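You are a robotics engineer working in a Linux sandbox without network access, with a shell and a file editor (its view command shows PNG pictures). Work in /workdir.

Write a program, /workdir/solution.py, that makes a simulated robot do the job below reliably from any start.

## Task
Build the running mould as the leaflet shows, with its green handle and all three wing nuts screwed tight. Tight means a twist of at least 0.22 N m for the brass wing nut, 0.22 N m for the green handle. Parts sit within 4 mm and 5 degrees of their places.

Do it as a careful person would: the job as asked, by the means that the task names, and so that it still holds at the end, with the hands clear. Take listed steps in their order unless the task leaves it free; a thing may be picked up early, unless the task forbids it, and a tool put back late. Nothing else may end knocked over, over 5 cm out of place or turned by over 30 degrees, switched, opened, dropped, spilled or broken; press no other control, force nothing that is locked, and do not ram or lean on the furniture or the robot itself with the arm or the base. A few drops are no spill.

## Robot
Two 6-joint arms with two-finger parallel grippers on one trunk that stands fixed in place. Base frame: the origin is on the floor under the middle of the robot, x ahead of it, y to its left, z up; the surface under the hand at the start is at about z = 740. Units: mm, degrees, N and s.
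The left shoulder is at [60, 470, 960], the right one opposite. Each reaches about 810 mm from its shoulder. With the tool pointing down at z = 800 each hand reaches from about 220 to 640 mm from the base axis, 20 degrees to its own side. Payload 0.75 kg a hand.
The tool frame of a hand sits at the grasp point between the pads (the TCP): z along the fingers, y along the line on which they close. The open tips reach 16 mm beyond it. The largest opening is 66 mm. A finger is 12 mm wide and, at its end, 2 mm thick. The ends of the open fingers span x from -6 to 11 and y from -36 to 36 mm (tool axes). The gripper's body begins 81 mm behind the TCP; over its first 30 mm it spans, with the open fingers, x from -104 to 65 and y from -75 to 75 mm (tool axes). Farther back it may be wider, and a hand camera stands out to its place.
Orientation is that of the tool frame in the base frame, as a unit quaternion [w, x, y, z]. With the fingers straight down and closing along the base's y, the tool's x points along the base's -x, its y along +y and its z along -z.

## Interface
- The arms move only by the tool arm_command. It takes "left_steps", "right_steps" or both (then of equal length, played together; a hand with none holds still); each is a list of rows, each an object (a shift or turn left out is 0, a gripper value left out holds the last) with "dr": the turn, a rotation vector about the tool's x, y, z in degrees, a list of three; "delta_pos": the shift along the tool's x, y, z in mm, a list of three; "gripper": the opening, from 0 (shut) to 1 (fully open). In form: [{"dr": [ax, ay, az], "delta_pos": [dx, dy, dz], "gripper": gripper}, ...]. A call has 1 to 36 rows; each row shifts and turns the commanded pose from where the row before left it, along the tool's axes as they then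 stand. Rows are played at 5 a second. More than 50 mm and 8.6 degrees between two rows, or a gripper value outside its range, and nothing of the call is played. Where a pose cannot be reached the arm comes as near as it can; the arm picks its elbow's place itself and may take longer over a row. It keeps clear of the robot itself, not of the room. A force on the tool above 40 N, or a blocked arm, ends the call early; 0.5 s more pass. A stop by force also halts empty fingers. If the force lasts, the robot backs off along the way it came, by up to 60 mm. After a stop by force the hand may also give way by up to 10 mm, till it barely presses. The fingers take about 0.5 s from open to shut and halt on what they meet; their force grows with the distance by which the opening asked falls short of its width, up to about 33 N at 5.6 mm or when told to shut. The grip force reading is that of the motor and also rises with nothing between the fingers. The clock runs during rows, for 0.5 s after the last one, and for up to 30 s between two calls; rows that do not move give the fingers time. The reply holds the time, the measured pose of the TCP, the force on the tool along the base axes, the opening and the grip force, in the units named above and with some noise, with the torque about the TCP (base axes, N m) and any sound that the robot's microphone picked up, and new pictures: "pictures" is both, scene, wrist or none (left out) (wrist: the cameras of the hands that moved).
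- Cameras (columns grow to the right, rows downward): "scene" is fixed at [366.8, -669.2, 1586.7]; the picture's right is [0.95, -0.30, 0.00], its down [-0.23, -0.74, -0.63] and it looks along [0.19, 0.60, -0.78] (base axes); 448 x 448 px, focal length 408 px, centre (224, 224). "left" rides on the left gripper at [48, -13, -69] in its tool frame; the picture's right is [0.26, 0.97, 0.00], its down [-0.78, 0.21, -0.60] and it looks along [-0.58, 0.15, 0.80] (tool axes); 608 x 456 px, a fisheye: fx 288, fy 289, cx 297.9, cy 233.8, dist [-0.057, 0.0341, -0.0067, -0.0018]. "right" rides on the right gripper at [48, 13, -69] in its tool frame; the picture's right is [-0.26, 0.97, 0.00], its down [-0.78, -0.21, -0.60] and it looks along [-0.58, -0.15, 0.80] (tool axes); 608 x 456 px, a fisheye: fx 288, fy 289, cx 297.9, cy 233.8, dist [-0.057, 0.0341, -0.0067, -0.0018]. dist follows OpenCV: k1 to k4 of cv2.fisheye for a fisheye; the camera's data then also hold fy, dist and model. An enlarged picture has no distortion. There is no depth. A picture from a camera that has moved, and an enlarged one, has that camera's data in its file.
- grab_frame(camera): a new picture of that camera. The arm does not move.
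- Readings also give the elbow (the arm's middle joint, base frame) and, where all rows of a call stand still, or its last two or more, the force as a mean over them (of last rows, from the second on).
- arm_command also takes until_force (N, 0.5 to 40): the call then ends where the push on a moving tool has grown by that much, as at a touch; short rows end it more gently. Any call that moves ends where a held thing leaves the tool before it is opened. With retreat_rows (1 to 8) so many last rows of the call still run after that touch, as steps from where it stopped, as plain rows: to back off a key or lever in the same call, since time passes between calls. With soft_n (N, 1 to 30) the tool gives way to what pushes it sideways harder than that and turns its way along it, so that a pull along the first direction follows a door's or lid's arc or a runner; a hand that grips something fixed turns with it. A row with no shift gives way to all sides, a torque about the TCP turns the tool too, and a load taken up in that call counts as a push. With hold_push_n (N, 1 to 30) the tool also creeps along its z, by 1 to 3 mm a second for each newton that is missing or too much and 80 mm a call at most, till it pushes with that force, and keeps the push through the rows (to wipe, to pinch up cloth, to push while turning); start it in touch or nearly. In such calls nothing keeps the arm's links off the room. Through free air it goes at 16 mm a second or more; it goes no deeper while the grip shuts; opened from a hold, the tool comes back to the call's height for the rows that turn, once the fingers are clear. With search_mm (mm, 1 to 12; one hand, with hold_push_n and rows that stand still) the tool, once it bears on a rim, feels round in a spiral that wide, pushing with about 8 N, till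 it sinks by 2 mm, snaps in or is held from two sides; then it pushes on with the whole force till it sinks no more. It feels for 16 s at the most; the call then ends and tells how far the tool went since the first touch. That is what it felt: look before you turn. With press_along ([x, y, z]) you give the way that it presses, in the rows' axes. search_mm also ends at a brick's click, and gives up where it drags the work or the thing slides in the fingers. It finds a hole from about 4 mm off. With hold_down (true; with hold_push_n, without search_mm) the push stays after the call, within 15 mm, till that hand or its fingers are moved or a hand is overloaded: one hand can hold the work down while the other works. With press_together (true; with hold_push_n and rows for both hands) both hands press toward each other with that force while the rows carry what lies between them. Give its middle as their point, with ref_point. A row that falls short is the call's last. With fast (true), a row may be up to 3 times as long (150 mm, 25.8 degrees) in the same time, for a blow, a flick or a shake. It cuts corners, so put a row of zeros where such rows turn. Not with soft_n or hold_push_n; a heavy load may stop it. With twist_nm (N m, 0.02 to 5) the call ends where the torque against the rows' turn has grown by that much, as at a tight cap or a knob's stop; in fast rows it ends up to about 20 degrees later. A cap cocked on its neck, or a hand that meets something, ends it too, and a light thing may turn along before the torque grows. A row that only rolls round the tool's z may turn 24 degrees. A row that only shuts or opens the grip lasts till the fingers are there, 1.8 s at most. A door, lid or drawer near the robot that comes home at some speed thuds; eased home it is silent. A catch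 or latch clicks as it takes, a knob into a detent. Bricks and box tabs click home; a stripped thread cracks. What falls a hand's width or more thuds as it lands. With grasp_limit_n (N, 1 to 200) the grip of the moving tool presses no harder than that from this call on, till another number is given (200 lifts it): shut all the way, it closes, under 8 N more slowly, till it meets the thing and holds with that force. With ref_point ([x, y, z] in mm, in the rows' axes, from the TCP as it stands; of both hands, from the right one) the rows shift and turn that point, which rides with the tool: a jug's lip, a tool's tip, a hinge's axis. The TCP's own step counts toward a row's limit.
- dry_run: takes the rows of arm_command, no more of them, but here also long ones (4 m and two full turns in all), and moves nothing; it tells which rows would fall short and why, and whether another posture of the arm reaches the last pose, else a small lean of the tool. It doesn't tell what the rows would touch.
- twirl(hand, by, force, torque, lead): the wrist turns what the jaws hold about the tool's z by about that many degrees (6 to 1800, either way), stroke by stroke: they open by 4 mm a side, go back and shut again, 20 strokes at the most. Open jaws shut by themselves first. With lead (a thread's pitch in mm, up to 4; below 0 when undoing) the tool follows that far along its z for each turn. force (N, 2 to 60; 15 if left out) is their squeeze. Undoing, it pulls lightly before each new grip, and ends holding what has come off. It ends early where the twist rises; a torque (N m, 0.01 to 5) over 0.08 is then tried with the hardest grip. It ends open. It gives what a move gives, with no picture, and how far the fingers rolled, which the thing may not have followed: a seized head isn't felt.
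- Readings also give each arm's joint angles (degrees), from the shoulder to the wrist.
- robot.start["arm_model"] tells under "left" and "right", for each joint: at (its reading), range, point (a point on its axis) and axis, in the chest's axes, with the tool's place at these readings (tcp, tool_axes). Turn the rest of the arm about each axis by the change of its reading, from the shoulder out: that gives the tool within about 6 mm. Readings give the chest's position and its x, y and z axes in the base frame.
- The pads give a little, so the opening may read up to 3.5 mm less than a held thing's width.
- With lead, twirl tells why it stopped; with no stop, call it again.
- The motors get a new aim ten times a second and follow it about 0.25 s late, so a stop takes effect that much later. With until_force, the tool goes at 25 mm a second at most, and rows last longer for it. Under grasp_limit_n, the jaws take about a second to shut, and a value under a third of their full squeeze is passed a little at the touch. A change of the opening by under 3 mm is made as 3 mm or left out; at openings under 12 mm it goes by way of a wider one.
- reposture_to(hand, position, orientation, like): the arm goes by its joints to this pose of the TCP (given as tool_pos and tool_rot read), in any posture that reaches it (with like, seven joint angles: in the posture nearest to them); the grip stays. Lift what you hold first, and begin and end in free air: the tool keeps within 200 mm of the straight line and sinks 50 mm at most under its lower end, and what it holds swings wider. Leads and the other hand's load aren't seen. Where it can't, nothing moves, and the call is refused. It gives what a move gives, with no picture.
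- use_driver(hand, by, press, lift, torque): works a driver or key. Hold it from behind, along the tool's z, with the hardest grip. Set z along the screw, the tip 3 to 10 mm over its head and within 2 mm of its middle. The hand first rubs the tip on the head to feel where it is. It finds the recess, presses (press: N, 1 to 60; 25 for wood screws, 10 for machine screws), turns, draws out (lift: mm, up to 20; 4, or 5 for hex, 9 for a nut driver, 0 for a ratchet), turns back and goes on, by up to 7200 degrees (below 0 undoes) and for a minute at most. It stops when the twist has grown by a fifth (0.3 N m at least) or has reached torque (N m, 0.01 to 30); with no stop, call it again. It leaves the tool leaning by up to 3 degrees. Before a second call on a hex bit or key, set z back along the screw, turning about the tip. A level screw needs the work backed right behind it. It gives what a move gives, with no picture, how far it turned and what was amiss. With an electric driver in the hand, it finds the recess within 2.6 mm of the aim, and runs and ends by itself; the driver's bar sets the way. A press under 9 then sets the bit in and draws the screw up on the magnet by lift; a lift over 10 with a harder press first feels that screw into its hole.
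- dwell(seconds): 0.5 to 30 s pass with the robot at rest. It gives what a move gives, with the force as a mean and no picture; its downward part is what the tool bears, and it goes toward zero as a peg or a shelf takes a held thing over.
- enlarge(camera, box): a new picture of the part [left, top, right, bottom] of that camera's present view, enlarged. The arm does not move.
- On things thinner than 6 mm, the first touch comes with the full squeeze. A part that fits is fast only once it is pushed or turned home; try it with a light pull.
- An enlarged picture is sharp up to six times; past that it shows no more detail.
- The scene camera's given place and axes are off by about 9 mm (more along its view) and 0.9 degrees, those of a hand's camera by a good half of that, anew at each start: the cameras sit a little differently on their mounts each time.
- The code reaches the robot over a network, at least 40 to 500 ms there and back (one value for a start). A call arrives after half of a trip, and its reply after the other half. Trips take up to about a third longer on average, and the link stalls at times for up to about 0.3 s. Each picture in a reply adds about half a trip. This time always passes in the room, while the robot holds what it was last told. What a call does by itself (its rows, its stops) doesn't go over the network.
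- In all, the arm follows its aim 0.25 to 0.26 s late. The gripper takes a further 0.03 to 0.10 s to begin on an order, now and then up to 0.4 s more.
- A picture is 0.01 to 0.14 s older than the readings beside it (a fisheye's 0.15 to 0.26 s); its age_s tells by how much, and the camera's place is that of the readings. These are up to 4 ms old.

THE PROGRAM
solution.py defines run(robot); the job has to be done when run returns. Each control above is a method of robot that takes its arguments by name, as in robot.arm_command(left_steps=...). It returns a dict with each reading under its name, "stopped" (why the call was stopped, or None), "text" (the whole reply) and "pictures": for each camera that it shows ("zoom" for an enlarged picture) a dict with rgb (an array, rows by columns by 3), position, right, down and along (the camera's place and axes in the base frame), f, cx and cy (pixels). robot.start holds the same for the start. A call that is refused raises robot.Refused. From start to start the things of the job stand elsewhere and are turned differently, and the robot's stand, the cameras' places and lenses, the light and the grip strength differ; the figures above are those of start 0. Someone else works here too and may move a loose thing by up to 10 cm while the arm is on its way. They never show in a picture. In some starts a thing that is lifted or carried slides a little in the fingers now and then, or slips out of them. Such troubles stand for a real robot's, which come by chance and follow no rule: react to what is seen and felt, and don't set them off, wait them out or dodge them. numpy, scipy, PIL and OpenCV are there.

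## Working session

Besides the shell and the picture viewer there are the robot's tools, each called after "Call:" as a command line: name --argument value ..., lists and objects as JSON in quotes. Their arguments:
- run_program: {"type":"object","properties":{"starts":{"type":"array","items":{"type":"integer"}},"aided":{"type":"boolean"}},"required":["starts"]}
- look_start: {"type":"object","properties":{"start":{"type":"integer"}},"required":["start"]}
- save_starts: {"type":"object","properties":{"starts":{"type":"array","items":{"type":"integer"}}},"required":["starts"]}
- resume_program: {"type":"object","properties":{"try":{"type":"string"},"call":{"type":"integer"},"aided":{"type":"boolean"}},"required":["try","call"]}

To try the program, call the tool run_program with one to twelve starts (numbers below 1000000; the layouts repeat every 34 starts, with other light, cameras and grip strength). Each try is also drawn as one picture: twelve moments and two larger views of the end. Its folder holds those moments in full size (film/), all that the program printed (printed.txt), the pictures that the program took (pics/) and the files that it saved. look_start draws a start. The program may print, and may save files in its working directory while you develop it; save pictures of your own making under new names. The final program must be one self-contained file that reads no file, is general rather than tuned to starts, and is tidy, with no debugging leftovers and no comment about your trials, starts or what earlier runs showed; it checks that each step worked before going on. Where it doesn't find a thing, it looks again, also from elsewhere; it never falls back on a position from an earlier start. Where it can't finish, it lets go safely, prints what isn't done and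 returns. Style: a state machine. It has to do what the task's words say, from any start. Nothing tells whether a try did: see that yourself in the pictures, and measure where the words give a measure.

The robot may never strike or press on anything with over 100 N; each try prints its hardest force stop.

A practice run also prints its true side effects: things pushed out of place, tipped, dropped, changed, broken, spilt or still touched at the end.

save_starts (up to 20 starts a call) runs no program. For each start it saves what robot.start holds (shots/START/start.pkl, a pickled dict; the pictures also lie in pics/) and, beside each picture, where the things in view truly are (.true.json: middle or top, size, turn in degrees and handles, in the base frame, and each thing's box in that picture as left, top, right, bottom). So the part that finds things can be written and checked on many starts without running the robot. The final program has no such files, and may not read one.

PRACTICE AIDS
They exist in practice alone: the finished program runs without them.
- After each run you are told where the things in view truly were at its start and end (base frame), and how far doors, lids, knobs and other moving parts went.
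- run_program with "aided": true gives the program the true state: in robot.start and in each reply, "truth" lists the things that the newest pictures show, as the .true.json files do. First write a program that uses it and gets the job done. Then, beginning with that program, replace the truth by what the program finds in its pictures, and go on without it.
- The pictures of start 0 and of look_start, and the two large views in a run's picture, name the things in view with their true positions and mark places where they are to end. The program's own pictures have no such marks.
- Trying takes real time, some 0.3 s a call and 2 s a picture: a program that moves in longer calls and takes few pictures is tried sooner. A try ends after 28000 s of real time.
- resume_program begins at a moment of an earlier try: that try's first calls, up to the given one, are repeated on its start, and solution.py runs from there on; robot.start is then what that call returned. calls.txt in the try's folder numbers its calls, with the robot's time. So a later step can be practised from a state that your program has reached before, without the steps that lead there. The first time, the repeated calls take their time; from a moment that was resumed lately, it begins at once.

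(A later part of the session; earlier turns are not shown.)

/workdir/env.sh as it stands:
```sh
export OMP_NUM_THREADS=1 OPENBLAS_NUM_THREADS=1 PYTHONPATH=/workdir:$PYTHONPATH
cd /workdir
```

```bash
. /workdir/env.sh; cd /workdir; cat src/p7_planning.py
```

```text
# ---------------------------------------------------------------- grasps and the order of moves

class Grasp:
    """The tool's pose in a part's frame. Only a final grasp can put the part in its place.

    On the bench, the line on which the fingers close may rise by the slant at the most.
    """

    def __init__(self, contact, approach, closing, depth, width, final, cost, slant=0.75):
        self.T = frame(approach, closing, contact) @ pose(None, [-PAD_X, 0, depth - TIP])
        self.width, self.final, self.cost, self.slant = width, final, cost, slant
        self.opening = min(width + 17, OPEN)

    def at(self, T):
        grasp = copy.copy(self)
        grasp.T = T
        return grasp


def fan(contact, approach, closing, depth, width, tilts, final=False, cost=0.0, slant=0.75):
    """Grasps at one place, tilted about the line on which the fingers close, either way round."""
    return [Grasp(contact, rmat(tilt * closing) @ approach, way * closing, depth, width, final, cost + abs(tilt) / 200, slant)
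            for tilt in tilts for way in (1, -1)]


def on_axis(height, depth, width):
    """Grasps from above with the part's axis on that of the wrist."""
    return [Grasp([0, way * PAD_X, height], -Z, way * X, depth, width, True, 0) for way in (1, -1)]


TILTS = (0, -15, 15, -30, 30, -45, 45, -57, 57)
WING_TIPS = [g for depth, tilts, cost in ((3.6, (45, 135), 0), (4.5, (65, 90, 115), 0), (3, (35, 145), 0.3))
             for g in fan([0, 0, 14.6], -Z, X, depth, 41, np.outer(tilts, (-1, 1)).ravel(), cost=cost, slant=0.15)]
GRASPS = dict(
    slipper=fan([4, 0, 10], -Z, Y, 5, 50, TILTS, True) + fan([19, 0, 29], -Z, Y, 7, 44, TILTS, True, 0.2),
    stock=fan([0, 10, 58], -Z, X, 12, 18, TILTS[:5], True) + fan([0, 55, 58], -Z, X, 12, 18, TILTS)
    + [g for side in (-X, X) for g in fan([0, 83, 52.5], side, Z, 5, 35, (0, -30, 30), cost=0.5)],
    brace=fan([0, 0, 8], -Z, Y, 4.5, 24, TILTS[:5], True) + fan([0, 0, 8.5], -Z, Y, 4, 24, TILTS[5:], True)
    + [g for x in (-55, 55) for g in fan([x, 0, 8], -Z, Y, 4.2, 24, (0, -25, 25, -45, 45), cost=0.7)]
    + [g for side in (-Y, Y) for g in fan([30, 0, 5.8], side, Z, 7, 11.6, (0, -30, 30), cost=0.5)],
    nut=on_axis(15, 9, 41) + WING_TIPS
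    + fan([0, 1, 5], -Y, Z, 3, 11, TILTS[:5], cost=1) + fan([0, 4, 4.6], -Y, Z, 3, 9.5, TILTS[:3], cost=1.4)
    + [g for side in (-1, 1) for g in fan([3 * side, 4.3, 4.6], -Y, Z, 3, 9.5, (44 * side, 52 * side), cost=1.6)]
    + [g for side in (-1, 1) for g in fan([13.5 * side, 0, 10.5], -Y, unit([side, 0, -1]), 4, 10, (38 * side, 48 * side), cost=1.5)],
    handle=on_axis(32, 9, 36) + fan([0, 0, 32], -Z, X, 8, 36, np.outer((22, 38, 52, 77, 105, 122, 135, 160), (-1, 1)).ravel())
    + fan([0, 0, 22], -Y, Z, 5, 44, TILTS, cost=0.7)
    + [g for side in (-1, 1) for g in fan([0, 0, 32], -Y, unit([side, 0, 0.5]), 6, 39, (-35 * side, -42 * side, 42 * side, 55 * side), cost=1.5)],
    template=[g for y in (60, 82, 104) for g in fan([0, y, 64], -Z, X, 6, 23, TILTS, True, abs(y - 82) / 100)]
    + [g for y, z in ((63, 50.8), (82, 52), (101, 50.8)) for g in fan([10.5, y, z], -X, Z, 7.5, 41, (0, -20, 20, -40, 40))]
    + [g for y in (55, 82, 109) for g in fan([-10.5, y, 64], X, Z, 6, 16, (0, -20, 20, -40, 40), cost=abs(y - 82) / 100)]
    + [g for y in (60, 104) for g in fan([0, y, 62], Z, X, 5, 23, (0, -20, 20, -40, 40))])


@functools.cache
def crowding(name, grasp):
    """A cost for how near the part comes to the hand's camera."""
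    room = SHAPES[name].distance(apply(grasp.T, [[48, 0, -69]]))[0]
    return 3 * ramp(room, 65, 20) ** 2 if room > 15 else np.inf


def dislike(rig, body, grasp):
    """What speaks against a grasp wherever the part lies."""
    return grasp.cost + crowding(body.name, grasp) + 2 * rig.failures[body, grasp]


def way_in(T):
    """The direction in which open fingers come down on a part without touching it."""
    return unit(T[..., :3, 1] * T[..., 2:3, 1] - Z)


def backed(T, by, aloft=False):
    """The tool so far back on its way to a part that lies on the bench or is held aloft."""
    return shifted(T, -by * np.where(np.asarray(aloft)[..., None], T[..., :3, 2], way_in(T)))


RISE = 45.0
COMFORT = np.array([30, 9, 30, 50, 30, 45])


def leeway(q):
    return np.minimum(q - LIMITS[:, 0], LIMITS[:, 1] - q)


def strain(arm, tools, aloft=False, fine=False):
    """How awkward it is for the arm to come down to these tool poses; inf where it cannot. Fine work needs a bent elbow."""
    q, above = arm.postures(tools), arm.postures(backed(tools, RISE, aloft))
    cost = (ramp(leeway(q), COMFORT, 0) ** 2).sum(-1) + (np.abs(q - above).max(-1) / 40) ** 2 + (q[..., 3] / 170) ** 2
    cost = cost + fine * (np.maximum(65 - q[..., 2], 0) / 18) ** 2
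    return np.where(np.isfinite(cost) & (leeway(q) > COMFORT / 15).all(-1), cost, np.inf)


def grasp_strain(arm, grasp, poses, aloft=False, fine=False):
    """The strain of a grasp on a part at these poses; inf where the fingers would meet the bench."""
    tools, cost = poses @ grasp.T, np.full(len(poses), np.inf)
    aloft, fine = np.broadcast_arrays(aloft, fine, cost)[:2]
    heights = (tools[:, 2, :3] @ hand_shape(round(grasp.opening)).corners.T).min(1) + tools[:, 2, 3] - BENCH
    usable = (heights > 0.3) & (aloft | (np.abs(tools[:, 2, 1]) < grasp.slant))
    cost[usable] = strain(arm, tools[usable], aloft[usable], fine[usable])
    return cost


def tightness(arm, T, opening, bodies, ghosts=(), aloft=False, part=None):
    """A cost for how near the hand comes to things on its way to a pose; inf if it is too near, or meets the part it is after."""
    least = FAR
    for back in (0, 20, RISE):
        tool = backed(T, back, aloft)
        q, hand = arm.postures(tool), arm.hand(tool, opening)
        if np.isnan(q).any() or part and separation(hand, part) < 1.5:
            return np.inf
        least = min(least, room(arm, q, [hand], bodies) - back / 10,
                    *(min(separation(hand, ghost), limb_gap(arm.limbs(q), ghost)) - 18 for ghost in ghosts))
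    return 2 * ramp(least, 10, 1) ** 2 if least > 1 else np.inf


def aliases(body):
    """The poses that a part has as well; a round part's x axis is made level."""
    if body.name != 'handle':
        return np.array([body.T, body.T @ pose(rx(180), [0, 0, 11.6])][:2 if body.name == 'brace' else 1])
    axis = body.T[:3, 2]
    if abs(axis[2]) > 0.9:
        return np.array([body.T @ pose(rz(yaw)) for yaw in range(0, 360, 15)])
    return frame(axis, Z, body.T[:3, 3])[None]


def picking_cost(rig, body, others):
    """The cost of the easiest grasp on a part as it lies among others."""
    poses, best = aliases(body), np.inf
    options = [(cost + dislike(rig, body, grasp), arm, T, grasp) for arm in rig.arms for grasp in GRASPS[body.name]
               for cost, T in zip(grasp_strain(arm, grasp, poses), poses)]
    for cost, arm, T, grasp in sorted(options, key=lambda option: option[0]):
        if cost < best:
            best = min(best, cost + tightness(arm, T @ grasp.T, grasp.opening, others, part=body.at(T)))
    return best


GRID = 5.0
GRID_SIZE = ((WORK_AREA[1] - WORK_AREA[0]) / GRID).astype(int) + 40


def cells(points):
    return np.clip(np.rint((points[..., :2] - WORK_AREA[0]) / GRID).astype(np.int32) + 20, 0, GRID_SIZE - 1)


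def look_up(table):
    return lambda points: table[tuple(np.moveaxis(cells(points), -1, 0))]


def heights(solids):
    """A map of the bench with the tops of these convex solids."""
    table = np.zeros(GRID_SIZE, np.float32)
    for corners in sorted(solids, key=lambda corners: corners[:, 2].max()):
        cv2.fillConvexPoly(table, cv2.convexHull(cells(corners)[:, ::-1].copy()), corners[:, 2].max())
    return table


def skyline(bodies, ghosts):
    """A function of places on the bench: how high a hand has to stay there."""
    tables = [cv2.dilate(heights([apply(body.T, hull) for body in group for hull in body.shape.hulls]), disc(size)) + margin
              for group, size, margin in ((bodies, 3, 3), (ghosts, 9, 20))]
    return look_up(np.maximum(*tables))


def free_room(bench, bodies):
    """Functions of places on the bench: how far from its rim, and how far from these bodies."""
    masks = heights([bench.corners]) > 0, heights([apply(body.T, body.shape.corners) for body in bodies]) == 0
    return [look_up(GRID * np.minimum(cv2.distanceTransform(mask.astype(np.uint8), cv2.DIST_L2, 5), 100)) for mask in masks]


def spread(poses, points):
    """These points at each of these poses."""
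    return points @ poses[:, :3, :3].transpose(0, 2, 1) + poses[:, None, :3, 3]


def lying_about(shape, turns, step):
    """Poses all over the near part of the bench."""
    places = np.mgrid[220:640:step, -560:561:step, :1].reshape(3, -1).T
    return np.vstack([shifted(np.repeat(resting(shape, R, np.zeros(2))[None], len(places), 0), places) for R in turns])


ROLLING = 7.5
STABLE = dict(slipper=[np.eye(3)], stock=[np.eye(3)], brace=[np.eye(3)], nut=[np.eye(3), rx(90)],
              handle=[np.eye(3), rx(77), rx(180)], template=[ry(90), ry(-69)])


def set_downs(rig, body, lies):
    """Poses in which a part may be put down in one of these lies, and a cost for the lack of room there."""
    poses = lying_about(body.shape, [rz(yaw) @ R for R in lies for yaw in range(0, 360, 30)], 40)
    rim, things = free_room(rig.bench, rig.others(body) + rig.reserved + [TRUNK])
    points = spread(poses, probes(body.name)[1][:30])
    rim, things = rim(points).min(1), things(points).min(1)
    cost = 1.5 * ramp(things, 100, 10) ** 2 + ramp(rim, 50, 10) ** 2 + norm(poses[:, :2, 3] - body.centre[:2]) / 700
    cost = cost + ROLLING * (body.name == 'nut') * (poses[:, 2, 2] < 0.5)
    return poses[(rim > 15) & (things > 15)], cost[(rim > 15) & (things > 15)]


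@functools.cache
def meeting_poses(name):
    """Poses in the air between the arms, where one hand may take a part from the other."""
    turns = Rotation.random(900, rng=0).as_matrix()
    places = np.random.default_rng(0).uniform([300, -50, BENCH + 170], [460, 50, BENCH + 240], (len(turns), 3))
    return np.array([pose(R, p - R @ SHAPES[name].centre) for R, p in zip(turns, places)])


@functools.cache
def clash(giving, taking):
    """A cost for how close two hands come with these grasps on one part."""
    giver, taker = (Body('', hand_shape(round(g.opening)), g.T) for g in (giving, taking))
    least = min(separation(giver.at(shifted(giver.T, -a * giver.T[:3, 2])), taker.at(shifted(taker.T, -b * taker.T[:3, 2])))
                for a, b in ((0, 0), (20, 0), (0, 20)))
    return 2 * ramp(least, 25, 6) ** 2 if least > 6 else np.inf


START, GOAL, DOWN, AIR = range(4)
OVERHEAD = dict(slipper=45 * Z, stock=86 * Z, template=90 * Z + 40 * X, brace=56 * Z, nut=35 * Z, handle=35 * Z)
PASSING = dict(template=2, brace=2, stock=2, nut=6)
TAKERS = {name: WING_TIPS if name == 'nut' else [grasp for grasp in grasps if grasp.final] for name, grasps in GRASPS.items()}
DEAD_END = 24.0
Step = collections.namedtuple('Step', 'arm kind T grasp')


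class Plan:
    """The cheapest chain of grasps, set-downs and handovers that takes a part to one of its goals.

    Each step is an arm with a grasp on the part at a pose. Collisions are checked only along the
    cheapest chain, and then the search is repeated, till a chain holds. Ghosts are what will stand
    on the bench when the part is needed, and some parts will be gone by then. A plan that puts the
    part aside is carried out before that, and ends at its first set-down.
    """

    def __init__(self, rig, body, goals, goal_costs=0.0, ghosts=(), aside=False, gone=()):
        self.rig, self.body, self.ghosts, self.aside, self.gone = rig, body, ghosts, aside, gone
        self.holder = next((k for k, arm in enumerate(rig.arms) if arm.load is body), None)
        self.grasps = GRASPS[body.name] + [arm.grasp for arm in rig.arms if arm.load is body]
        downs, down_costs = set_downs(rig, body, STABLE[body.name])
        groups = [aliases(body), np.array(goals), downs,
                  meeting_poses(body.name)[:None if body.name in PASSING else 0]]
        self.poses, self.kind = np.vstack(groups), np.repeat(range(4), [len(group) for group in groups])
        self.extra = np.zeros(len(self.poses))
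        self.extra[self.kind == GOAL], self.extra[self.kind == DOWN] = goal_costs, down_costs
        self.cost = np.empty((2, len(self.poses), len(self.grasps)), np.float32)
        goal, overhead = self.kind == GOAL, groups[GOAL] @ pose(None, OVERHEAD[body.name])
        for (k, arm), (index, grasp) in itertools.product(enumerate(rig.arms), enumerate(self.grasps)):
            cost = grasp_strain(arm, grasp, self.poses, self.kind == AIR, goal & (body.name != 'slipper'))
            cost[goal] += np.where(grasp.final & (leeway(arm.postures(overhead @ grasp.T)) > 3).all(1), 0, np.inf)
            self.cost[k, :, index] = cost + (dislike(rig, body, grasp) if grasp in GRASPS[body.name] else 0)
        self.prune()
        self.checked = set()
        self.total, self.steps = self.search()

    def prune(self):
        """Rules out the set-downs at which the hand would plainly be among other things."""
        roof = skyline(self.rig.others(self.body, *self.gone) + [TRUNK], self.ghosts)
        for index, grasp in enumerate(self.grasps):
            nodes = np.flatnonzero((self.kind == DOWN) & np.isfinite(self.cost[..., index]).any(0))
            points = spread(self.poses[nodes] @ grasp.T, hand_shape(round(grasp.opening)).skin[::20])
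            self.cost[:, nodes[(points[..., 2] < roof(points)).any(1)], index] = np.inf

    def cheapest(self):
        """The cheapest chain as far as is known: its cost, and the arm, pose and grasp of each step, as numbers."""
        count, cost = len(GRASPS[self.body.name]), self.cost
        ends, air = np.flatnonzero((self.kind == GOAL) | (self.kind == DOWN)), np.flatnonzero(self.kind == AIR)
        passing = np.full((2, len(self.grasps), count), np.inf)
        takers = [index for index, grasp in enumerate(GRASPS[self.body.name]) if grasp in TAKERS[self.body.name]]
        for (k, given), taken in itertools.product(np.argwhere(np.isfinite(cost[:, air]).any(1)), takers):
            passing[k, given, taken] = PASSING[self.body.name] + clash(self.grasps[given], self.grasps[taken])
            if np.isfinite(passing[k, given, taken]):
                passing[k, given, taken] += (cost[k, air, given] + cost[1 - k, air, taken]).min()
        lying, legs = np.where(self.kind == GOAL, self.extra, np.inf), []
        for first in [False] * 3 + [True]:
            if first and self.aside:
                lying = np.where(self.kind == DOWN, np.minimum(lying, self.extra + DEAD_END), np.inf)
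            putting = (cost[:, ends] + lying[ends, None]).min(1)
            once = np.minimum(putting, (passing + putting[::-1, None, :count]).min(2))
            holding = np.minimum(putting, (passing + once[::-1, None, :count]).min(2))
            legs.append((lying, putting, once, holding))
            lying = np.where(self.kind == GOAL, lying, self.extra + 2 + (cost + holding[:, None])[..., :count].min((0, 2)))

        node, chain = lying[self.kind == START].argmin(), []
        total = lying[node] if self.holder is None else holding[self.holder, count]
        for lying, putting, once, holding in legs[::-1] if np.isfinite(total) else []:
            if chain or self.holder is None:
                k, index = np.unravel_index((cost[:, node] + holding)[:, :count].argmin(), (2, count))
                chain.append((k, node, index))
            else:
                k, index = self.holder, count
            for now, then in ((holding, once), (once, putting)):
                if now[k, index] < putting[k, index]:
                    taken = (passing[k, index] + then[1 - k, :count]).argmin()
                    node = air[(cost[k, air, index] + cost[1 - k, air, taken]).argmin()]
                    chain += [(k, node, index), (1 - k, node, taken)]
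                    k, index = 1 - k, taken
            node = ends[(cost[k, ends, index] + lying[ends]).argmin()]
            chain.append((k, node, index))
            if self.kind[node] == GOAL or self.aside and lying[node] == self.extra[node] + DEAD_END:
                break
        return total, chain

    def tightness(self, k, node, index):
        grasp, kind = self.grasps[index], self.kind[node]
        if self.ghosts and kind == GOAL:
            return 0.0
        return tightness(self.rig.arms[k], self.poses[node] @ grasp.T, grasp.opening, self.rig.others(self.body, *self.gone),
                         self.ghosts if kind == DOWN or not self.aside else (), kind == AIR,
                         self.body.at(self.poses[node]) if grasp in GRASPS[self.body.name] else None)

    def search(self):
        """The cost and the steps of the cheapest chain that holds; no steps if there is none."""
        for _ in range(150):
            (total, chain), before = self.cheapest(), self.cost.copy()
            first = self.holder is None and not self.checked
            starts = [tuple(step) for step in np.argwhere(np.isfinite(self.cost[:, self.kind == START]))] if first else []
            for step in set(chain + starts) - self.checked:
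                self.cost[step] += self.tightness(*step)
                self.checked.add(step)
            for given, taken in zip(chain, chain[1:]):
                if self.kind[given[1]] == AIR and given[0] != taken[0] and not self.can_meet(given, taken):
                    self.cost[:, given[1]] = np.inf
            if all(self.cost[step] < before[step] + 0.1 for step in chain):
                steps = [Step(self.rig.arms[k], self.kind[node], self.poses[node], self.grasps[index]) for k, node, index in chain]
                return total, steps[:[step.kind for step in steps].index(DOWN) + 1] if self.aside and steps else steps
        return np.inf, []

    def can_meet(self, *steps):
        (giver, p), (taker, q) = ((self.rig.arms[k], self.rig.arms[k].postures(self.poses[node] @ self.grasps[index].T))
                                  for k, node, index in steps)
        return min(norm(giver.limbs(p)[:, None] - taker.limbs(q)).min() - 2 * LIMB, limb_gap(giver.limbs(p), taker.hand(taker.tool(q))),
                   limb_gap(taker.limbs(q), giver.hand(giver.tool(p)))) > 30


def touches(spots, tilts, random):
    """Tool poses, leaning at random between these tilts, in which shut fingertips touch one of the spots from above."""
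    corners = hand_shape(0).corners
    while True:
        T = pose(rz(random.uniform(0, 360)) @ ry(180 - random.uniform(*tilts)) @ rz(random.uniform(0, 360))) @ pose(None, [-PAD_X, 0, -TIP])
        yield shifted(T, spots[random.integers(len(spots))] - apply(T, corners[corners[:, 2] == TIP])[:, 2].min() * Z)


FACES = dict(slipper=[(Z, [60, 0, 17.6]), (Z, [-60, 0, 17.6])], stock=[(-X, [-9, 55, 50]), (X, [9, 55, 50])],
             brace=[(-Z, [0, 0, 0]), (Z, [0, 0, 11.6]), (Y, [0, 12, 6])], template=[(X, [11.5, 83, 50]), (-X, [9.5, 83, 42])])
WOODEN = ('slipper', 'stock', 'brace')
Slide = collections.namedtuple('Slide', 'arm T by pressing')


def slide_shifts(rig, body):
    """The shifts along the bench that take a part to where a hand can take it; the best first."""
    others, shifts, shares = rig.others(body), [], np.linspace(0, 1, 7)[1:]
    apart = np.array([separation(body, other) for other in others])
    for by in np.vstack([circle(length, 16) for length in (50, 80, 120, 160)]):
        way = [body.at(shifted(body.T, share * by)) for share in shares]
        clear = all((np.array([separation(twin, other) for other in others]) > np.minimum(apart + 0.2 * share * norm(by) - 1, 18)).all()
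                    for twin, share in zip(way, shares))
        if clear and rig.bench.distance(apply(way[-1].T, body.shape.corners) + Z).max() < -10:
            barred = ramp(min((separation(way[-1], ghost) for ghost in rig.reserved), default=FAR), FAR, 20)
            shifts.append((picking_cost(rig, way[-1], others) + 2 * barred + norm(by) / 150, by))
    return [by for cost, by in sorted(shifts, key=lambda shift: shift[0]) if np.isfinite(cost)]


def slide_poses(rig, body, by, pressing):
    """Tool poses in which shut fingertips press on a part's upper face, or stand ready to push it through its middle."""
    if pressing:
        faces = [apply(body.T, spot) for normal, spot in FACES.get(body.name, []) if body.T[2, :3] @ normal > 0.8]
        spots, probe, gaps = np.array(faces).reshape(-1, 3), 8 * Z, (3, FAR)
    else:
        line = apply(body.T, probes(body.name)[0]).mean(0) - np.outer(np.arange(-20, body.shape.radius + 40, 1.5), unit(by))
        spots, probe, gaps = np.vstack([np.insert(line[:, :2], 2, BENCH + z, 1) for z in (3.5, 6, 10)]), 0, (4, 9)
        spots = spots[np.abs(body.shape.distance(apply(inv(body.T), spots)) - 14) < 11]
    for T in itertools.islice(touches(spots, (0, 60), rig.random), min(600 * len(spots), 1500)):
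        hand = Body('', hand_shape(0), shifted(T, probe))
        apart = separation(hand, body)
        ahead = (separation(hand.at(shifted(T, 3 * unit(by) + rise * Z)), body) for rise in (0, 3))
        if gaps[0] < apart < gaps[1] and (pressing or next(ahead) < apart - 1.6 and next(ahead) < apart + 0.3):
            yield T


def best_slide(rig, body):
    """How fingertips slide a part to where a hand can take it. Wood follows them if they press on it; the rest is better pushed."""
    shifts, others = slide_shifts(rig, body)[:12], rig.others(body)
    for pressing, by in itertools.product((body.name in WOODEN, body.name not in WOODEN), shifts):
        tools = np.array(list(slide_poses(rig, body, by, pressing))).reshape(-1, 4, 4)
        options = [(cost, arm, T) for arm in rig.arms
                   for cost, T in zip(sum(strain(arm, shifted(tools, share * by), fine=True) for share in (0, 0.5, 1)), tools)]
        for cost, arm, T in sorted((option for option in options if np.isfinite(option[0])), key=lambda option: option[0])[:80]:
            if all(tightness(arm, shifted(T, share * by), 0, others, part=None if pressing or share else body) < 0.8 for share in (0, 0.3, 0.6, 1)):
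                return Slide(arm, T, by, pressing)
    return None


# ---------------------------------------------------------------- where the parts belong

State = enum.Enum('State', 'SURVEY PREPARE SLIPPER STOCK TEMPLATE HANDLE LOW_BRACE HIGH_BRACE LOW_NUT HIGH_NUT STOCK_NUT '
                           'CHECK RECOVER GIVE_UP DONE')
Place = collections.namedtuple('Place', 'part stud seats')
Stud = collections.namedtuple('Stud', 'part top')
STUDS = dict(centre=Stud('slipper', [*CENTRE_STUD, 78.9]), low=Stud('slipper', [*LOW_STUD, 90.8]),
             high=Stud('slipper', [*HIGH_STUD, 102.8]), stock=Stud('stock', [*(STOCK_STUD - CENTRE_STUD), 102.7]))


def seats(spot, z, yaws=(0,)):
    return np.array([pose(rz(yaw), [*spot, z]) for yaw in yaws])


def brace_seats(post, stud, z):
    return seats((post + stud)[:2] / 2, z, azimuth(stud - post) + np.array([0, 180]))


ANY_WAY = range(0, 360, 30)
PLACES = {
    State.SLIPPER: Place('slipper', None, seats((0, 0), 0)),
    State.STOCK: Place('stock', 'centre', seats(CENTRE_STUD, 0)),
    State.TEMPLATE: Place('template', 'centre', seats(CENTRE_STUD, 0)),
    State.HANDLE: Place('handle', 'centre', seats(CENTRE_STUD, 72, ANY_WAY)),
    State.LOW_BRACE: Place('brace', 'low', brace_seats(LOW_STUD, STOCK_STUD, 71.8)),
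    State.HIGH_BRACE: Place('brace', 'high', brace_seats(HIGH_STUD, STOCK_STUD, 83.8)),
    State.LOW_NUT: Place('nut', 'low', seats(LOW_STUD, 83.6, ANY_WAY)),
    State.HIGH_NUT: Place('nut', 'high', seats(HIGH_STUD, 95.6, ANY_WAY)),
    State.STOCK_NUT: Place('nut', 'stock', seats(STOCK_STUD, 95.6, ANY_WAY))}
SCREWS = ('handle', 'nut')
ELBOW_ROOM = 24.0


def ghosts(site, before=None):
    """The mould as it will stand on a site before this step, or in the end."""
    return [Body(place.part, SHAPES[place.part], site @ place.seats[0])
            for state, place in PLACES.items() if before is None or state.value < before.value]


@functools.cache
def props(state):
    """Tool poses, in the slipper's frame, in which shut fingertips hold the mould down while a hand turns this screw."""
    mould = ghosts(np.eye(4), State(state.value + 1))
    turning = Shape().lathe(0, 0, [(45, 0), (65, 75)]).lathe(0, 0, [(100, 85), (100, 400)]).done(20)
    mould.append(Body('', turning, shifted(mould[-1].T, 15 * Z * (state is State.HANDLE))))
    if state is State.HANDLE:
        spots = [[x, y, top] for x, top in ((-118.5, 71.8), (118.5, 83.8)) for y in (-11, 11)]
    else:
        spots = [[x, y, 17.6] for x in (-64, 64) for y in (-10, 10)] + [[0, -35, 70], [0, 75, 72]]
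        spots += [apply(body.T, [x, 0, 11.6]) for body in mould if body.name == 'brace' for x in (-50, 0, 50)]

    def clear(T):
        hands = [Body('', hand_shape(0), backed(shifted(T, rise * Z), back, True)) for rise, back in ((6, 0), (12, 25), (12, RISE))]
        return all(separation(hand, body) > 5 and apply(hand.T, hand.shape.corners)[:, 2].min() > 15 for hand in hands for body in mould)

    return np.array(list(itertools.islice(filter(clear, touches(spots, (15, 58), np.random.default_rng(0))), 300)))


def upright_strain(arm, places):
    """The strain of standing straight above these places with the wrist's roll in mid range."""
    outward = unit((places - arm.shoulder) * [1, 1, 0])
    tools = np.zeros((len(places), 4, 4))
    tools[:, :3], tools[:, 3, 3] = np.stack([-outward, np.cross(Z, outward), 0 * outward - Z, places], 2), 1
    return strain(arm, tools, fine=True)


def screwing_strain(rig, sites, state, held):
    """How awkward it is on each site for one arm to turn a screw, and for the other to hold the mould if it is to be held."""
    screws, costs = spread(sites, PLACES[state].seats[:1, :3, 3] + (37 if state is State.HANDLE else 22) * Z)[:, 0], []
    for arm in rig.arms:
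        costs.append(2 * upright_strain(arm, screws))
        able = np.isfinite(costs[-1])
        if held and able.any():
            costs[-1][able] += np.min([strain(rig.other(arm), sites[able] @ T, True) for T in props(state)[:150]], 0)
    return np.minimum(*costs)


def sites(rig, slipper):
    """Unlike poses for the slipper at which the arms can build the mould, and their rough costs; the best first."""
    poses = np.vstack([[slipper.T], lying_about(slipper.shape, [rz(yaw) for yaw in range(0, 360, 10)], 20)])
    cost = np.r_[0, 2 + norm(poses[1:, :2, 3] - slipper.T[:2, 3]) / 700]
    base = np.mgrid[-130:131:20, -25:26:50, :1].reshape(3, -1).T
    outline = np.vstack([base, np.mgrid[-9:10:18, -46:176:17, :1].reshape(3, -1).T])
    rim, fixtures = (f(spread(poses, outline)).min(1) for f in free_room(rig.bench, [b for b in rig.bodies if b.name not in GRASPS]))
    cost = cost + np.where((rim > 10) & (fixtures > 35), 2 * ramp(rim, 35, 10) ** 2 + 3 * ramp(fixtures, 110, 35) ** 2, np.inf)
    poses, cost = poses[np.isfinite(cost)], cost[np.isfinite(cost)]
    for body in rig.others(slipper):
        if body.name in GRASPS:
            apart = free_room(rig.bench, [body])[1](spread(poses, base if body.name == 'stock' else outline)).min(1)
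            cost = cost + np.where(apart < ELBOW_ROOM + GRID, 5 if body.name == 'template' else 3, 1.5 * ramp(apart, 90, ELBOW_ROOM) ** 2)
    screws = [state for state, place in PLACES.items() if place.part in SCREWS]
    bound = cost + sum(screwing_strain(rig, poses, state, False) for state in screws)
    best = np.argsort(bound)[:min(3000, np.isfinite(bound).sum())]
    poses, cost = poses[best], cost[best] + sum(screwing_strain(rig, poses[best], state, True) for state in screws)
    for name in ('stock', 'template', 'brace'):
        for place, body in zip([place for place in PLACES.values() if place.part == name], rig.named(name)):
            handed = name == 'template' and body.T[2, 2] < 0.8
            cost = cost + np.min([strain(arm, poses @ place.seats[0] @ grasp.T, fine=True) + dislike(rig, body, grasp)
                                  + (2 + 2 * handed) * ((arm.side * body.T[1, 3] > 0) != handed)
                                  for arm in rig.arms for grasp in GRASPS[name] if grasp.final], 0)
    best = []
    for index in np.argsort(cost)[:np.isfinite(cost).sum()]:
        if len(best) < 12 and all((np.array(gap(poses[index], poses[other])) > (45, 25)).any() for other in best):
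            best.append(index)
    return poses[best], cost[best]
```

```bash
. /workdir/env.sh; cd /workdir; cat src/p5_motion.py src/p6_finding.py; cat tr.sh tw.sh
```

```text
# ---------------------------------------------------------------- moving about

PARK = np.array([-30, -35, 120, 0, 90, 0.0])
SURVEY = np.array([[-13, -14, 129, -21, 51, -59], [-6, -12, 127, -20, 54, -106], [-5, 18, 94, -23, 56, -52],
                   [41, 24, 92, -63, 80, -106], [42, 43, 61, -53, 98, -128], [56, 45, 51, -42, 54, -128],
                   [33, 28, 76, -24, 52, -148], [36, 17, 106, 65, 56, 9], [55, 10, 99, -9, 79, 41],
                   [15, 17, 82, 6, 64, 149], [-12, 10, 108, 55, 35, 133]], float)
FAR = 40.0
TRUNK = Body('trunk', Shape().block((0, 187), (-900, 900), (700, 847)).done(2000), np.eye(4))


class Setback(Exception):
    """A move that did not work; the state machine looks again and tries once more."""


class Stopped(Setback):
    """The robot has ended a move early."""


class Lost(Setback):
    """A part is not where it was taken to be."""

    def __init__(self, body, why):
        super().__init__(f'the {body.name} {why}')
        self.body = body


def separation(a, b):
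    """How far two bodies are apart, up to FAR; below 0 where they meet."""
    least = FAR
    if norm(a.centre - b.centre) < a.shape.radius + b.shape.radius + FAR:
        for one, other in ((a, b), (b, a)):
            points = apply(inv(other.T) @ one.T, one.shape.skin)
            points = points[(np.abs(points - other.shape.centre) < other.shape.half + FAR).all(1)]
            if len(points):
                least = min(least, float(other.shape.distance(points).min()))
    return least


def limb_gap(limbs, body):
    if norm(limbs - body.centre).min() > body.shape.radius + LIMB + FAR:
        return FAR
    return float(body.shape.distance(apply(inv(body.T), limbs)).min() - LIMB)


def arm_gap(arm, q, moving, other, their_q):
    """How near an arm and the bodies that move with it come to the other arm."""
    limbs, theirs, their_hand = arm.limbs(q), other.limbs(their_q), other.hand(other.tool(their_q))
    return min(norm(limbs[:, None] - theirs).min() - 2 * LIMB, limb_gap(limbs, their_hand),
               *(min(limb_gap(theirs, body), separation(body, their_hand)) for body in moving))


def room(arm, q, moving, bodies):
    """How near an arm and the bodies that move with it come to the robot's trunk and to these bodies on the bench."""
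    limbs = arm.limbs(q)
    least = min(limbs[:, 2].min() - LIMB - BENCH, *(separation(part, TRUNK) for part in moving))
    for body in bodies:
        least = min(least, *(separation(part, body) for part in moving), limb_gap(limbs, body))
    return float(least)


def lowest(body):
    return float(apply(body.T, body.shape.corners)[:, 2].min() - BENCH)


class Rig:
    """Both arms and the things on the bench: moves that keep clear of them, and pictures."""

    def __init__(self, robot):
        self.robot = robot
        self.arms = [Arm(name, robot.start) for name in ('left', 'right')]
        self.bodies, self.reserved, self.bench = [], [], None
        self.failures = collections.Counter()
        self.random = np.random.default_rng(0)

    def other(self, arm):
        return self.arms[arm is self.arms[0]]

    def others(self, *bodies):
        return [body for body in self.bodies if body not in bodies]

    def named(self, name):
        return [body for body in self.bodies if body.name == name]

    def call(self, control, **arguments):
        try:
            reply = getattr(self.robot, control)(**arguments)
        except self.robot.Refused as refusal:
            raise Setback(f'{control} was refused: {refusal}') from refusal
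        if 'left_tool_pos' in reply:
            for arm in self.arms:
                arm.read(reply)
                if arm.load:
                    arm.load.T = arm.tool() @ arm.hold
        return reply

    def dropped(self, arm):
        """The setback of a load that has gone; till it is found, it is taken to lie right below."""
        body, arm.load = arm.load, None
        body.T = shifted(body.T, -lowest(body) * Z)
        return Lost(body, 'has slipped out of the fingers')

    def play(self, arm, aims, **options):
        """Sends the arm's aim through these joint angles, one row each. A stop makes both arms lose their aims."""
        aims = [aim for a, b in zip([arm.aim] + aims, aims) for aim in arm.bridge(a, b)]
        for first in range(0, len(aims), 36):
            why = 'refused'
            try:
                reply = self.call('arm_command', **{arm.name + '_steps': [arm.row(aim) for aim in aims[first:first + 36]]}, **options)
                why = reply['stopped'] or 'out of reach' * ('out of reach' in reply['text'])
            finally:
                for each in self.arms if why else []:
                    each.push, each.adrift = 0.0, True
                    each.told(each.aim_for(each.q))
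            if 'left the tool' in why:
                if arm.load:
                    raise self.dropped(arm)
                return
            if why:
                raise Stopped(f'the {arm.name} arm was stopped: {why}')

    def follow(self, arm, path, pace=1.0, relax=True):
        """Leads the readings through these postures, at this share of the full speed.

        Relaxed, the arm ends with no strain on its joints' friction, so that it stays where it is.
        """
        aims, start = [], arm.q
        for goal in path:
            count = int(np.ceil(arm.effort(start, goal) / pace))
            way = np.clip((goal - start) / 0.06, -1, 1)
            shares = np.linspace(0, 1, max(count, 1) + 1)[1:]
            if goal is path[-1] and count > 1:
                shares = np.r_[shares[:-1], 1 - 0.45 / count, 1 - 0.12 / count, 1]
            aims += [arm.aim_for(q, way) for q in start + shares[:, None] * (goal - start)]
            start = goal
        self.play(arm, aims + aims[-1:] + [aims[-1], arm.aim_for(start)] * relax)

    def resume(self, arm):
        """Tells the arm its aim anew, as after a stop; it has to stand in free air."""
        arm.told(arm.aim_for(arm.q))
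        self.call('reposture_to', hand=arm.name, position=arm.sent[:3, 3].tolist(), like=np.insert(arm.aim, 2, 0).tolist(),
                  orientation=Rotation.from_matrix(arm.sent[:3, :3]).as_quat()[[3, 0, 1, 2]].tolist())
        arm.adrift = False

    def posture(self, arm, T):
        q = arm.postures(T)
        if np.isnan(q).any():
            raise Setback(f'the {arm.name} arm cannot reach {T[:3, 3].round()}')
        return q

    def line(self, arm, T, speed=60.0):
        """Moves the tool straight to a pose at so many mm a second."""
        start = arm.tool()
        count = int(max(np.array(gap(start, T)) / [15, 6])) + 1
        path = [self.posture(arm, blend(start, T, share)) for share in np.linspace(0, 1, count + 1)[1:]]
        if np.abs(np.diff([arm.q] + path, axis=0)).max() > 60:
            raise Setback(f'the {arm.name} wrist would have to flip')
        self.follow(arm, path, speed / 225)

    def settle(self, arm, T, within=0.8, tries=5, tips=circle(15, 3, 10)):
        """Corrects the aim till these points of the tool stand where they are at T; tells the miss."""
        goal = self.posture(arm, T)
        for attempt in range(tries + 1):
            miss = norm((apply(arm.tool(), tips) - apply(T, tips)) * [1, 1, 0.6]).max()
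            if miss < within or attempt == tries:
                return miss
            self.follow(arm, [arm.spared(goal)], 0.2)

    def view(self, arm):
        picture = self.call('grab_frame', camera=arm.name)['pictures'][arm.name]
        view = View(picture, arm.camera(), [arm.hand(whole=False), self.other(arm).hand()])
        view.arm, view.q, view.width = arm, arm.q, arm.width
        return view

    def clearance(self, arm, q):
        """How near the arm and its load come to the bench, the things on it and the other arm."""
        T, other = arm.tool(q), self.other(arm)
        moving = [arm.hand(T)] + ([arm.load.at(T @ arm.hold)] if arm.load else [])
        return min(room(arm, q, moving, self.others(arm.load)), *map(lowest, moving), arm_gap(arm, q, moving, other, other.q))

    def passable(self, arm, path, ends, margin):
        """Whether a path keeps the margin, or near its ends no less than they have."""
        counts = [int(3 * arm.effort(a, b)) + 2 for a, b in zip(path, path[1:])]
        steps = np.vstack([np.linspace(a, b, n)[1:] for a, b, n in zip(path, path[1:], counts)])
        if min((ry(q[1]) @ (UPPER_ARM + ry(q[2]) @ Z * FOREARM))[0] for q in steps) < OUTREACH - 20:
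            return False
        for index in self.random.permutation(len(steps) - 1):
            needed = min(margin, ends[0] + 2 * index - 1, ends[1] + 2 * (len(steps) - index - 2) - 1)
            if self.clearance(arm, steps[index]) < needed:
                return False
        return True

    def route(self, arm, goal):
        """Postures that lead to the goal over and round everything."""
        ends = self.clearance(arm, arm.q), self.clearance(arm, goal)
        for margin in (30, 15):
            for attempt in range(40):
                rise = (0, 50, 100, 170)[attempt % 4]
                via = [arm.raised(arm.q, rise), arm.raised(goal, rise)] if rise else []
                if attempt >= 4:
                    middle = (arm.q + goal) / 2 + self.random.normal(size=6) * [10, 0, 0, 20, 20, 30]
                    middle[1:3] += self.random.uniform(0, 0.8, 2) * (PARK - middle)[1:3]
                    via.insert(len(via) // 2, np.clip(middle, LIMITS[:, 0] + 10, LIMITS[:, 1] - 10))
                if self.passable(arm, [arm.q] + via + [goal], ends, margin):
                    return via + [goal]
        raise Setback(f'no free way for the {arm.name} arm')

    def go(self, arm, goal):
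        if (arm.adrift or np.abs(arm.aim - arm.aim_for(arm.q)).max() > 1.3) and self.clearance(arm, arm.q) > 10:
            self.resume(arm)
        if np.abs(goal - arm.q).max() > 1.5:
            self.follow(arm, self.route(arm, goal), 0.7 if arm.load else 1.0)

    def grip(self, arm, opening, **options):
        arm.opening = float(np.clip(opening, 0, OPEN))
        self.play(arm, [arm.aim] * 3, **options)

    def survey(self, vary=0.0):
        """Pictures of the whole bench from high above it, in postures varied by so many degrees."""
        views = []
        for arm in self.arms:
            self.go(arm, PARK)
        for arm in [arm for arm in self.arms if not arm.load]:
            for q in SURVEY:
                self.follow(arm, [q + vary * self.random.uniform(-1, 1, 6) * [0.5, 0, 0, 1, 1, 2]])
                self.play(arm, [arm.aim] * 2)
                views.append(self.view(arm))
            self.follow(arm, [PARK])
        return views


# ---------------------------------------------------------------- finding things

WORK_AREA = np.array([[170.0, -680.0], [830.0, 680.0]])
LEAFLET_AREA = np.array([[600.0, -450.0], [1000.0, 450.0]])
ON_BENCH = slack([10, 10, 0.08], [0.15, 0.15, 15])
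SLACKS = dict(template=slack([10, 10, 6], [8, 8, 15]), nut=slack([10, 10, 1], [4, 4, 15]), handle=slack([10, 10, 1], [4, 4, 15]))
LIES = dict(
    slipper=[(np.eye(3), 0)], rest=[(np.eye(3), 0)], leaflet=[(np.eye(3), 0)],
    stock=[(np.eye(3), 0), (ry(90), 0), (ry(-90), 0)],
    brace=[(np.eye(3), 0), (rx(90), 0)],
    nut=[(rx(90) @ rz(roll), -0.7) for roll in (0, -17, 17)] + [(rx(119), -0.3), (np.eye(3), 0)],
    handle=[(rx(77), 0), (np.eye(3), 0), (rx(180), 0)],
    template=[(ry(roll), 0) for roll in (-69, 90, 180, -25, 0, 25, 55, 125, -45, -90, -125)]
    + [(rx(pitch), 0) for pitch in (-13, -7, 7, 13)] + [(np.eye(3), 12), (ry(-75), 8), (ry(-59), 0)])


def ramp(value, low, high):
    return np.clip((value - low) / (high - low), 0, 1)


def colours(view):
    """For each kind of thing, how much each pixel looks like it; the bench's colour is the measure."""
    if 'colours' not in view.cache:
        light = np.log(cv2.GaussianBlur(view.rgb.astype(np.float32), (0, 0), 0.7) + 6)
        bench = bench_pixels(view)[1]
        red, green, blue = np.moveaxis(light - (np.median(light[bench], 0) if bench.sum() > 2000 else np.log([66, 108, 115])), 2, 0)
        warm, yellow = (red - green).astype(np.float32), (green - blue).astype(np.float32)
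        brace = ramp(warm - yellow, 0.6, 0.76)
        stock = ramp(yellow - warm, -0.48, -0.38) * ramp(yellow, 0.18, 0.28) * ramp(warm, 0.45, 0.6) * ramp(green, -0.7, -0.4)
        wood = ramp(warm, 0.55, 0.65) * ramp(yellow, 0.08, 0.16) * (1 - brace) * (1 - 0.7 * stock)
        nut = ramp(yellow - 0.5 * warm, 0.02, 0.2) * ramp(warm, 0.25, 0.45)
        found = dict(
            brace=brace, stock=stock, slipper=wood, rest=wood, nut=nut,
            handle=ramp(yellow, 0.15, 0.27) * ramp(warm, 0.5, 0.35),
            template=np.maximum(ramp(warm, 0.3, 0.48), ramp(warm - green, 0.4, 0.6)) * ramp(yellow, 0.17, 0.1)
            * ramp(warm, 0.72, 0.6) * ramp(green, -0.9, -0.6),
            leaflet=ramp(warm, 0.35, 0.5) * ramp(green, 0, 0.3),
            bench=ramp(warm, 0.45, 0.25) * ramp(yellow, 0.2, 0.1) * ramp(warm - green, 0.6, 0.4))
        view.cache['colours'] = {name: (255 * image).astype(np.uint8) for name, image in found.items()}
    return view.cache['colours']


def open_pixels(view, bodies):
    """Where a picture shows the room with neither the robot nor these bodies in the way."""
    pixels = np.moveaxis(np.mgrid[2:view.size[1]:4, 2:view.size[0]:4][::-1], 0, 2) - 0.5
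    ends = view.centre + 900 * view.rays(pixels).reshape(-1, 3)
    free = view.sees(ends, bodies).reshape(pixels.shape[:2]).astype(np.uint8)
    return cv2.resize(cv2.erode(free, disc(3)), tuple(view.size), interpolation=cv2.INTER_NEAREST)


def bench_outline(views):
    """The corners of the bench top, as far as the views show it."""
    shown = sum(bench_map(view)[1] for view in views) > 1.5
    shown = cv2.morphologyEx(shown.astype(np.uint8), cv2.MORPH_OPEN, disc(15))
    corners = cv2.convexHull(np.argwhere(shown).astype(np.int32))[:, 0] * MAP_STEP + MAP_CORNER
    return Shape().solid(np.vstack([np.insert(corners, 2, z, 1) for z in (0, 2000)])).done(500)


def colour_volume(views, name, corner, cells, step, known):
    """For each cell of a grid: the share of the views that show the thing's colour there, not the bench."""
    flat = (np.moveaxis(np.indices(cells[:2] + (1,)), 0, 3)[:, :, 0] * step + corner).astype(np.float32)
    shown, against = np.zeros((2,) + cells, np.float32)
    for view in views:
        evidence = np.dstack([colours(view)[name], colours(view)['bench']]) * open_pixels(view, known)[..., None]
        for level in range(cells[2]):
            points = flat[::2, ::2] + level * step * Z
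            coarse = np.dstack([view.project(points), ramp(norm(points - view.centre), 800, 300) / 255]).astype(np.float32)
            fine = cv2.warpAffine(coarse, np.eye(2, 3) * 2, cells[1::-1], borderMode=cv2.BORDER_REPLICATE)
            seen = cv2.remap(evidence, fine[..., :2].copy(), None, cv2.INTER_LINEAR)
            shown[..., level] += fine[..., 2] * seen[..., 0]
            against[..., level] += fine[..., 2] * seen[..., 1]
    return shown / (shown + 2 * against + 0.1 + 0.03 * len(views))


@functools.cache
def probes(name):
    """Points within a thing's shape, and points just outside it."""
    shape = SHAPES[name]
    rim = np.clip(shape.radius / 6, 4, 12)
    points = shape.centre + np.random.default_rng(0).uniform(-1, 1, (40000, 3)) * (shape.half + 2 * rim)
    if name == 'leaflet':
        points = points[(points[:, 2] > 0) & (points[:, 2] < 20) & (points[:, 1] < -50)]
    distance = shape.distance(points)
    return points[distance < 0][:120], points[(distance > 0.6 * rim) & (distance < 1.4 * rim)][:120]


def resting(shape, R, place, lift=0.0):
    """The pose of a shape that is turned by R and lies on the bench with its middle over a place."""
    p = np.append(place[:2], 0) - R @ shape.centre
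    return pose(R, [p[0], p[1], BENCH + lift - (shape.corners @ R[2]).min()])


def rolled(body):
    """The poses into which a nut on its side may have rolled or tipped."""
    if body.name != 'nut' or body.T[2, 2] > 0.7:
        return []
    return [resting(body.shape, rz(azimuth(body.T[:3, 2]) + 90) @ R, body.centre, lift) for R, lift in LIES['nut'][:-1]]


def guesses(views, name, region, bench, known, most):
    """The poses on the bench that best match where the thing's colour is seen."""
    shape, (inner, outer) = SHAPES[name], probes(name)
    step = 3.0 if shape.radius < 40 else 4.0
    tall = max(apply(resting(shape, R, Z, lift), inner)[:, 2].max() - BENCH for R, lift in LIES[name])
    corner = np.append(region[0] - shape.radius - 20, BENCH + 1.5)
    cells = tuple(np.ceil(np.append(region[1] + shape.radius + 20 - corner[:2], tall + 14) / step).astype(int) + 1)
    volume = colour_volume(views, name, corner, cells, step, known)
    span = int(min(shape.radius / 2, 100 if name == 'leaflet' else 30) / step)
    near = cv2.dilate(cv2.blur(volume.max(2), (3, 3)), disc(2 * span + 1))
    places = np.argwhere(near[::2, ::2] > 0.25) * 2
    spots = np.insert(places * step + corner[:2], 2, BENCH, 1)
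    places = places[((spots[:, :2] >= region[0]) & (spots[:, :2] <= region[1])).all(1)
                    & (bench.distance(spots) < {'rest': -35, 'slipper': -25, 'leaflet': 100}.get(name, 0))]
    strides, volume, found = np.array([cells[1] * cells[2], cells[2], 1]), volume.ravel(), []
    patches = places // (8 if name == 'template' else 2) @ [1000, 1]
    for (R, lift), yaw in itertools.product(LIES[name], range(0, 360, 24 if shape.radius < 40 else 5)):
        T, score = resting(shape, rz(yaw) @ R, np.zeros(2), lift), 0
        for points, weight in ((inner, 1), (outer, -0.6)):
            offsets = np.rint((apply(T, points) - [0, 0, corner[2]]) / step).astype(int)
            offsets = offsets[(offsets[:, 2] >= 0) & (offsets[:, 2] < cells[2])] @ strides
            score = score + weight * volume.take(places[:, :1] * strides[0] + places[:, 1:] * strides[1] + offsets, mode='clip').mean(1)
        order = np.argsort(-score)
        for index in order[np.sort(np.unique(patches[order], return_index=True)[1])[:12]]:
            found.append((score[index], shifted(T, np.append(places[index] * step + corner[:2], 0))))
    chosen = []
    for score, T in sorted(found, key=lambda f: -f[0]):
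        if len(chosen) == most or score < 0.12:
            break
        apart = np.array([norm(apply(T, inner[:12]) - apply(other, inner[:12])).mean() for other in chosen])
        if (apart > 2.5 * step).all() and (apart < 1.5 * shape.radius).sum() < 10:
            chosen.append(T)
    return chosen


def nearest_views(views, body, known, most):
    """The views that show most of a body, and largest."""
    points = apply(body.T, probes(body.name)[0][:30])
    worth = [view.sees(points, known).mean() / norm(view.centre - body.centre) for view in views]
    return [views[i] for i in np.argsort(worth)[::-1][:most] if worth[i] > 0]


def colour_share(views, body, known):
    """Of what the views show where the body is taken to be: the share that has its colour."""
    points, shares = apply(body.T, probes(body.name)[0]), []
    for view in views:
        column, row = np.rint(view.project(points[view.sees(points, known)])).astype(int).T
        shares.append((colours(view)[body.name][row, column] + 255.0 - colours(view)['bench'][row, column]) / 510)
    return float(np.concatenate(shares + [[0]]).mean())


def refine(views, body, known, reaches=(8, 4, 2), loose=None):
    """Fits the body to the views; returns how well they agree with it, from 0 to 1."""
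    edges, count = fit(views, {body: SLACKS.get(body.name, ON_BENCH) if loose is None else loose}, known, reaches)[body]
    return edges * count / (count + 3) * colour_share(views, body, known)


def find(views, name, region, bench, known, count=1):
    """Up to count things of this name, apart from the known ones; the best first."""
    scored = []
    for T in guesses(views, name, region, bench, known, 30 if name == 'template' else 8 + 6 * count):
        body = Body(name, SHAPES[name], T)
        scored.append((refine(nearest_views(views, body, known, 4), body, known, (12, 8, 4, 2)), body))
    found = []
    for score, body in sorted(scored, key=lambda s: -s[0]):
        sure = sum(other.score > 0.6 for other in found) >= count
        if len(found) < count + 2 and not sure and score > 0.2 and not any(overlap(body, other) for other in found + known):
            body = polish(views, body, known)
            found += [] if any(overlap(body, other) for other in found + known) else [body]
    return sorted((body for body in found if body.score > 0.38), key=lambda body: -body.score)[:count]


def overlap(body, other):
    return (other.shape.distance(apply(inv(other.T) @ body.T, probes(body.name)[0])) < 0).mean() > 0.25


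def polish(views, body, known, rounds=3):
    """The best fit among a body's pose and the poses that are easily mistaken for it."""
    views = nearest_views(views, body, known, 6)
    if body.shape.radius < 40:
        pivot = apply(body.T, 31 * Z) if body.name == 'handle' else body.centre
        twins = [turned(body.T, rz(yaw), pivot) for yaw in range(0, 360, 45)] + rolled(body)
    else:
        twins = [body.T] + [body.T @ pose(None, way * 6 * np.eye(3)[body.shape.half.argmax()]) for way in (-1, 1)]
        if body.name in ('rest', 'leaflet'):
            twins += [body.T @ pose(None, way * np.eye(3)[body.shape.half[:2].argmin()]) for way in (-21, -14, -7, 7, 14, 21)]
        if body.name == 'leaflet':
            twins += [body.T @ pose(None, way * X) for way in (-45, -30, -15, 15, 30, 45)]
        if body.name == 'slipper':
            twins += [turned(T, rz(180), body.centre) for T in twins]
        if body.name == 'template':
            twins += [turned(body.T, rmat(roll * body.T[:3, 1]), body.centre) for roll in (-10, 10)]
            twins += [body.T @ pose(rz(180), [0, y, 0]) for y in (137, 157, 177)]
    twins = [body.at(T) for T in twins]
    for twin in twins:
        twin.score = refine(views, twin, known, (5, 3, 2, 2))
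    best = max(twins, key=lambda twin: twin.score)
    again = rounds > 1 and best.score < 0.6 and norm(best.centre - body.centre) > 4
    return polish(views, best, known, rounds - 1) if again else best


# tr.sh RUN FROM TO [exclude-regex]
awk -v a=$2 -v b=$3 '{n=substr($1,2)+0} n>=a && n<=b' runs/$1/trace.txt | grep -Ev "${4:-@@@}" | sed 's/  */ /g; s/\[0\. 0\. 0\.\]//; s/\[ /[/g' | cut -c1-${W:-170}
bash tr.sh $1 $2 $3 "${4:-track|inspect|feed|confirm}" | cut -c1-150 | awk '/twist/{printf "%s/%s ",$3,$4;next}{print}'
```

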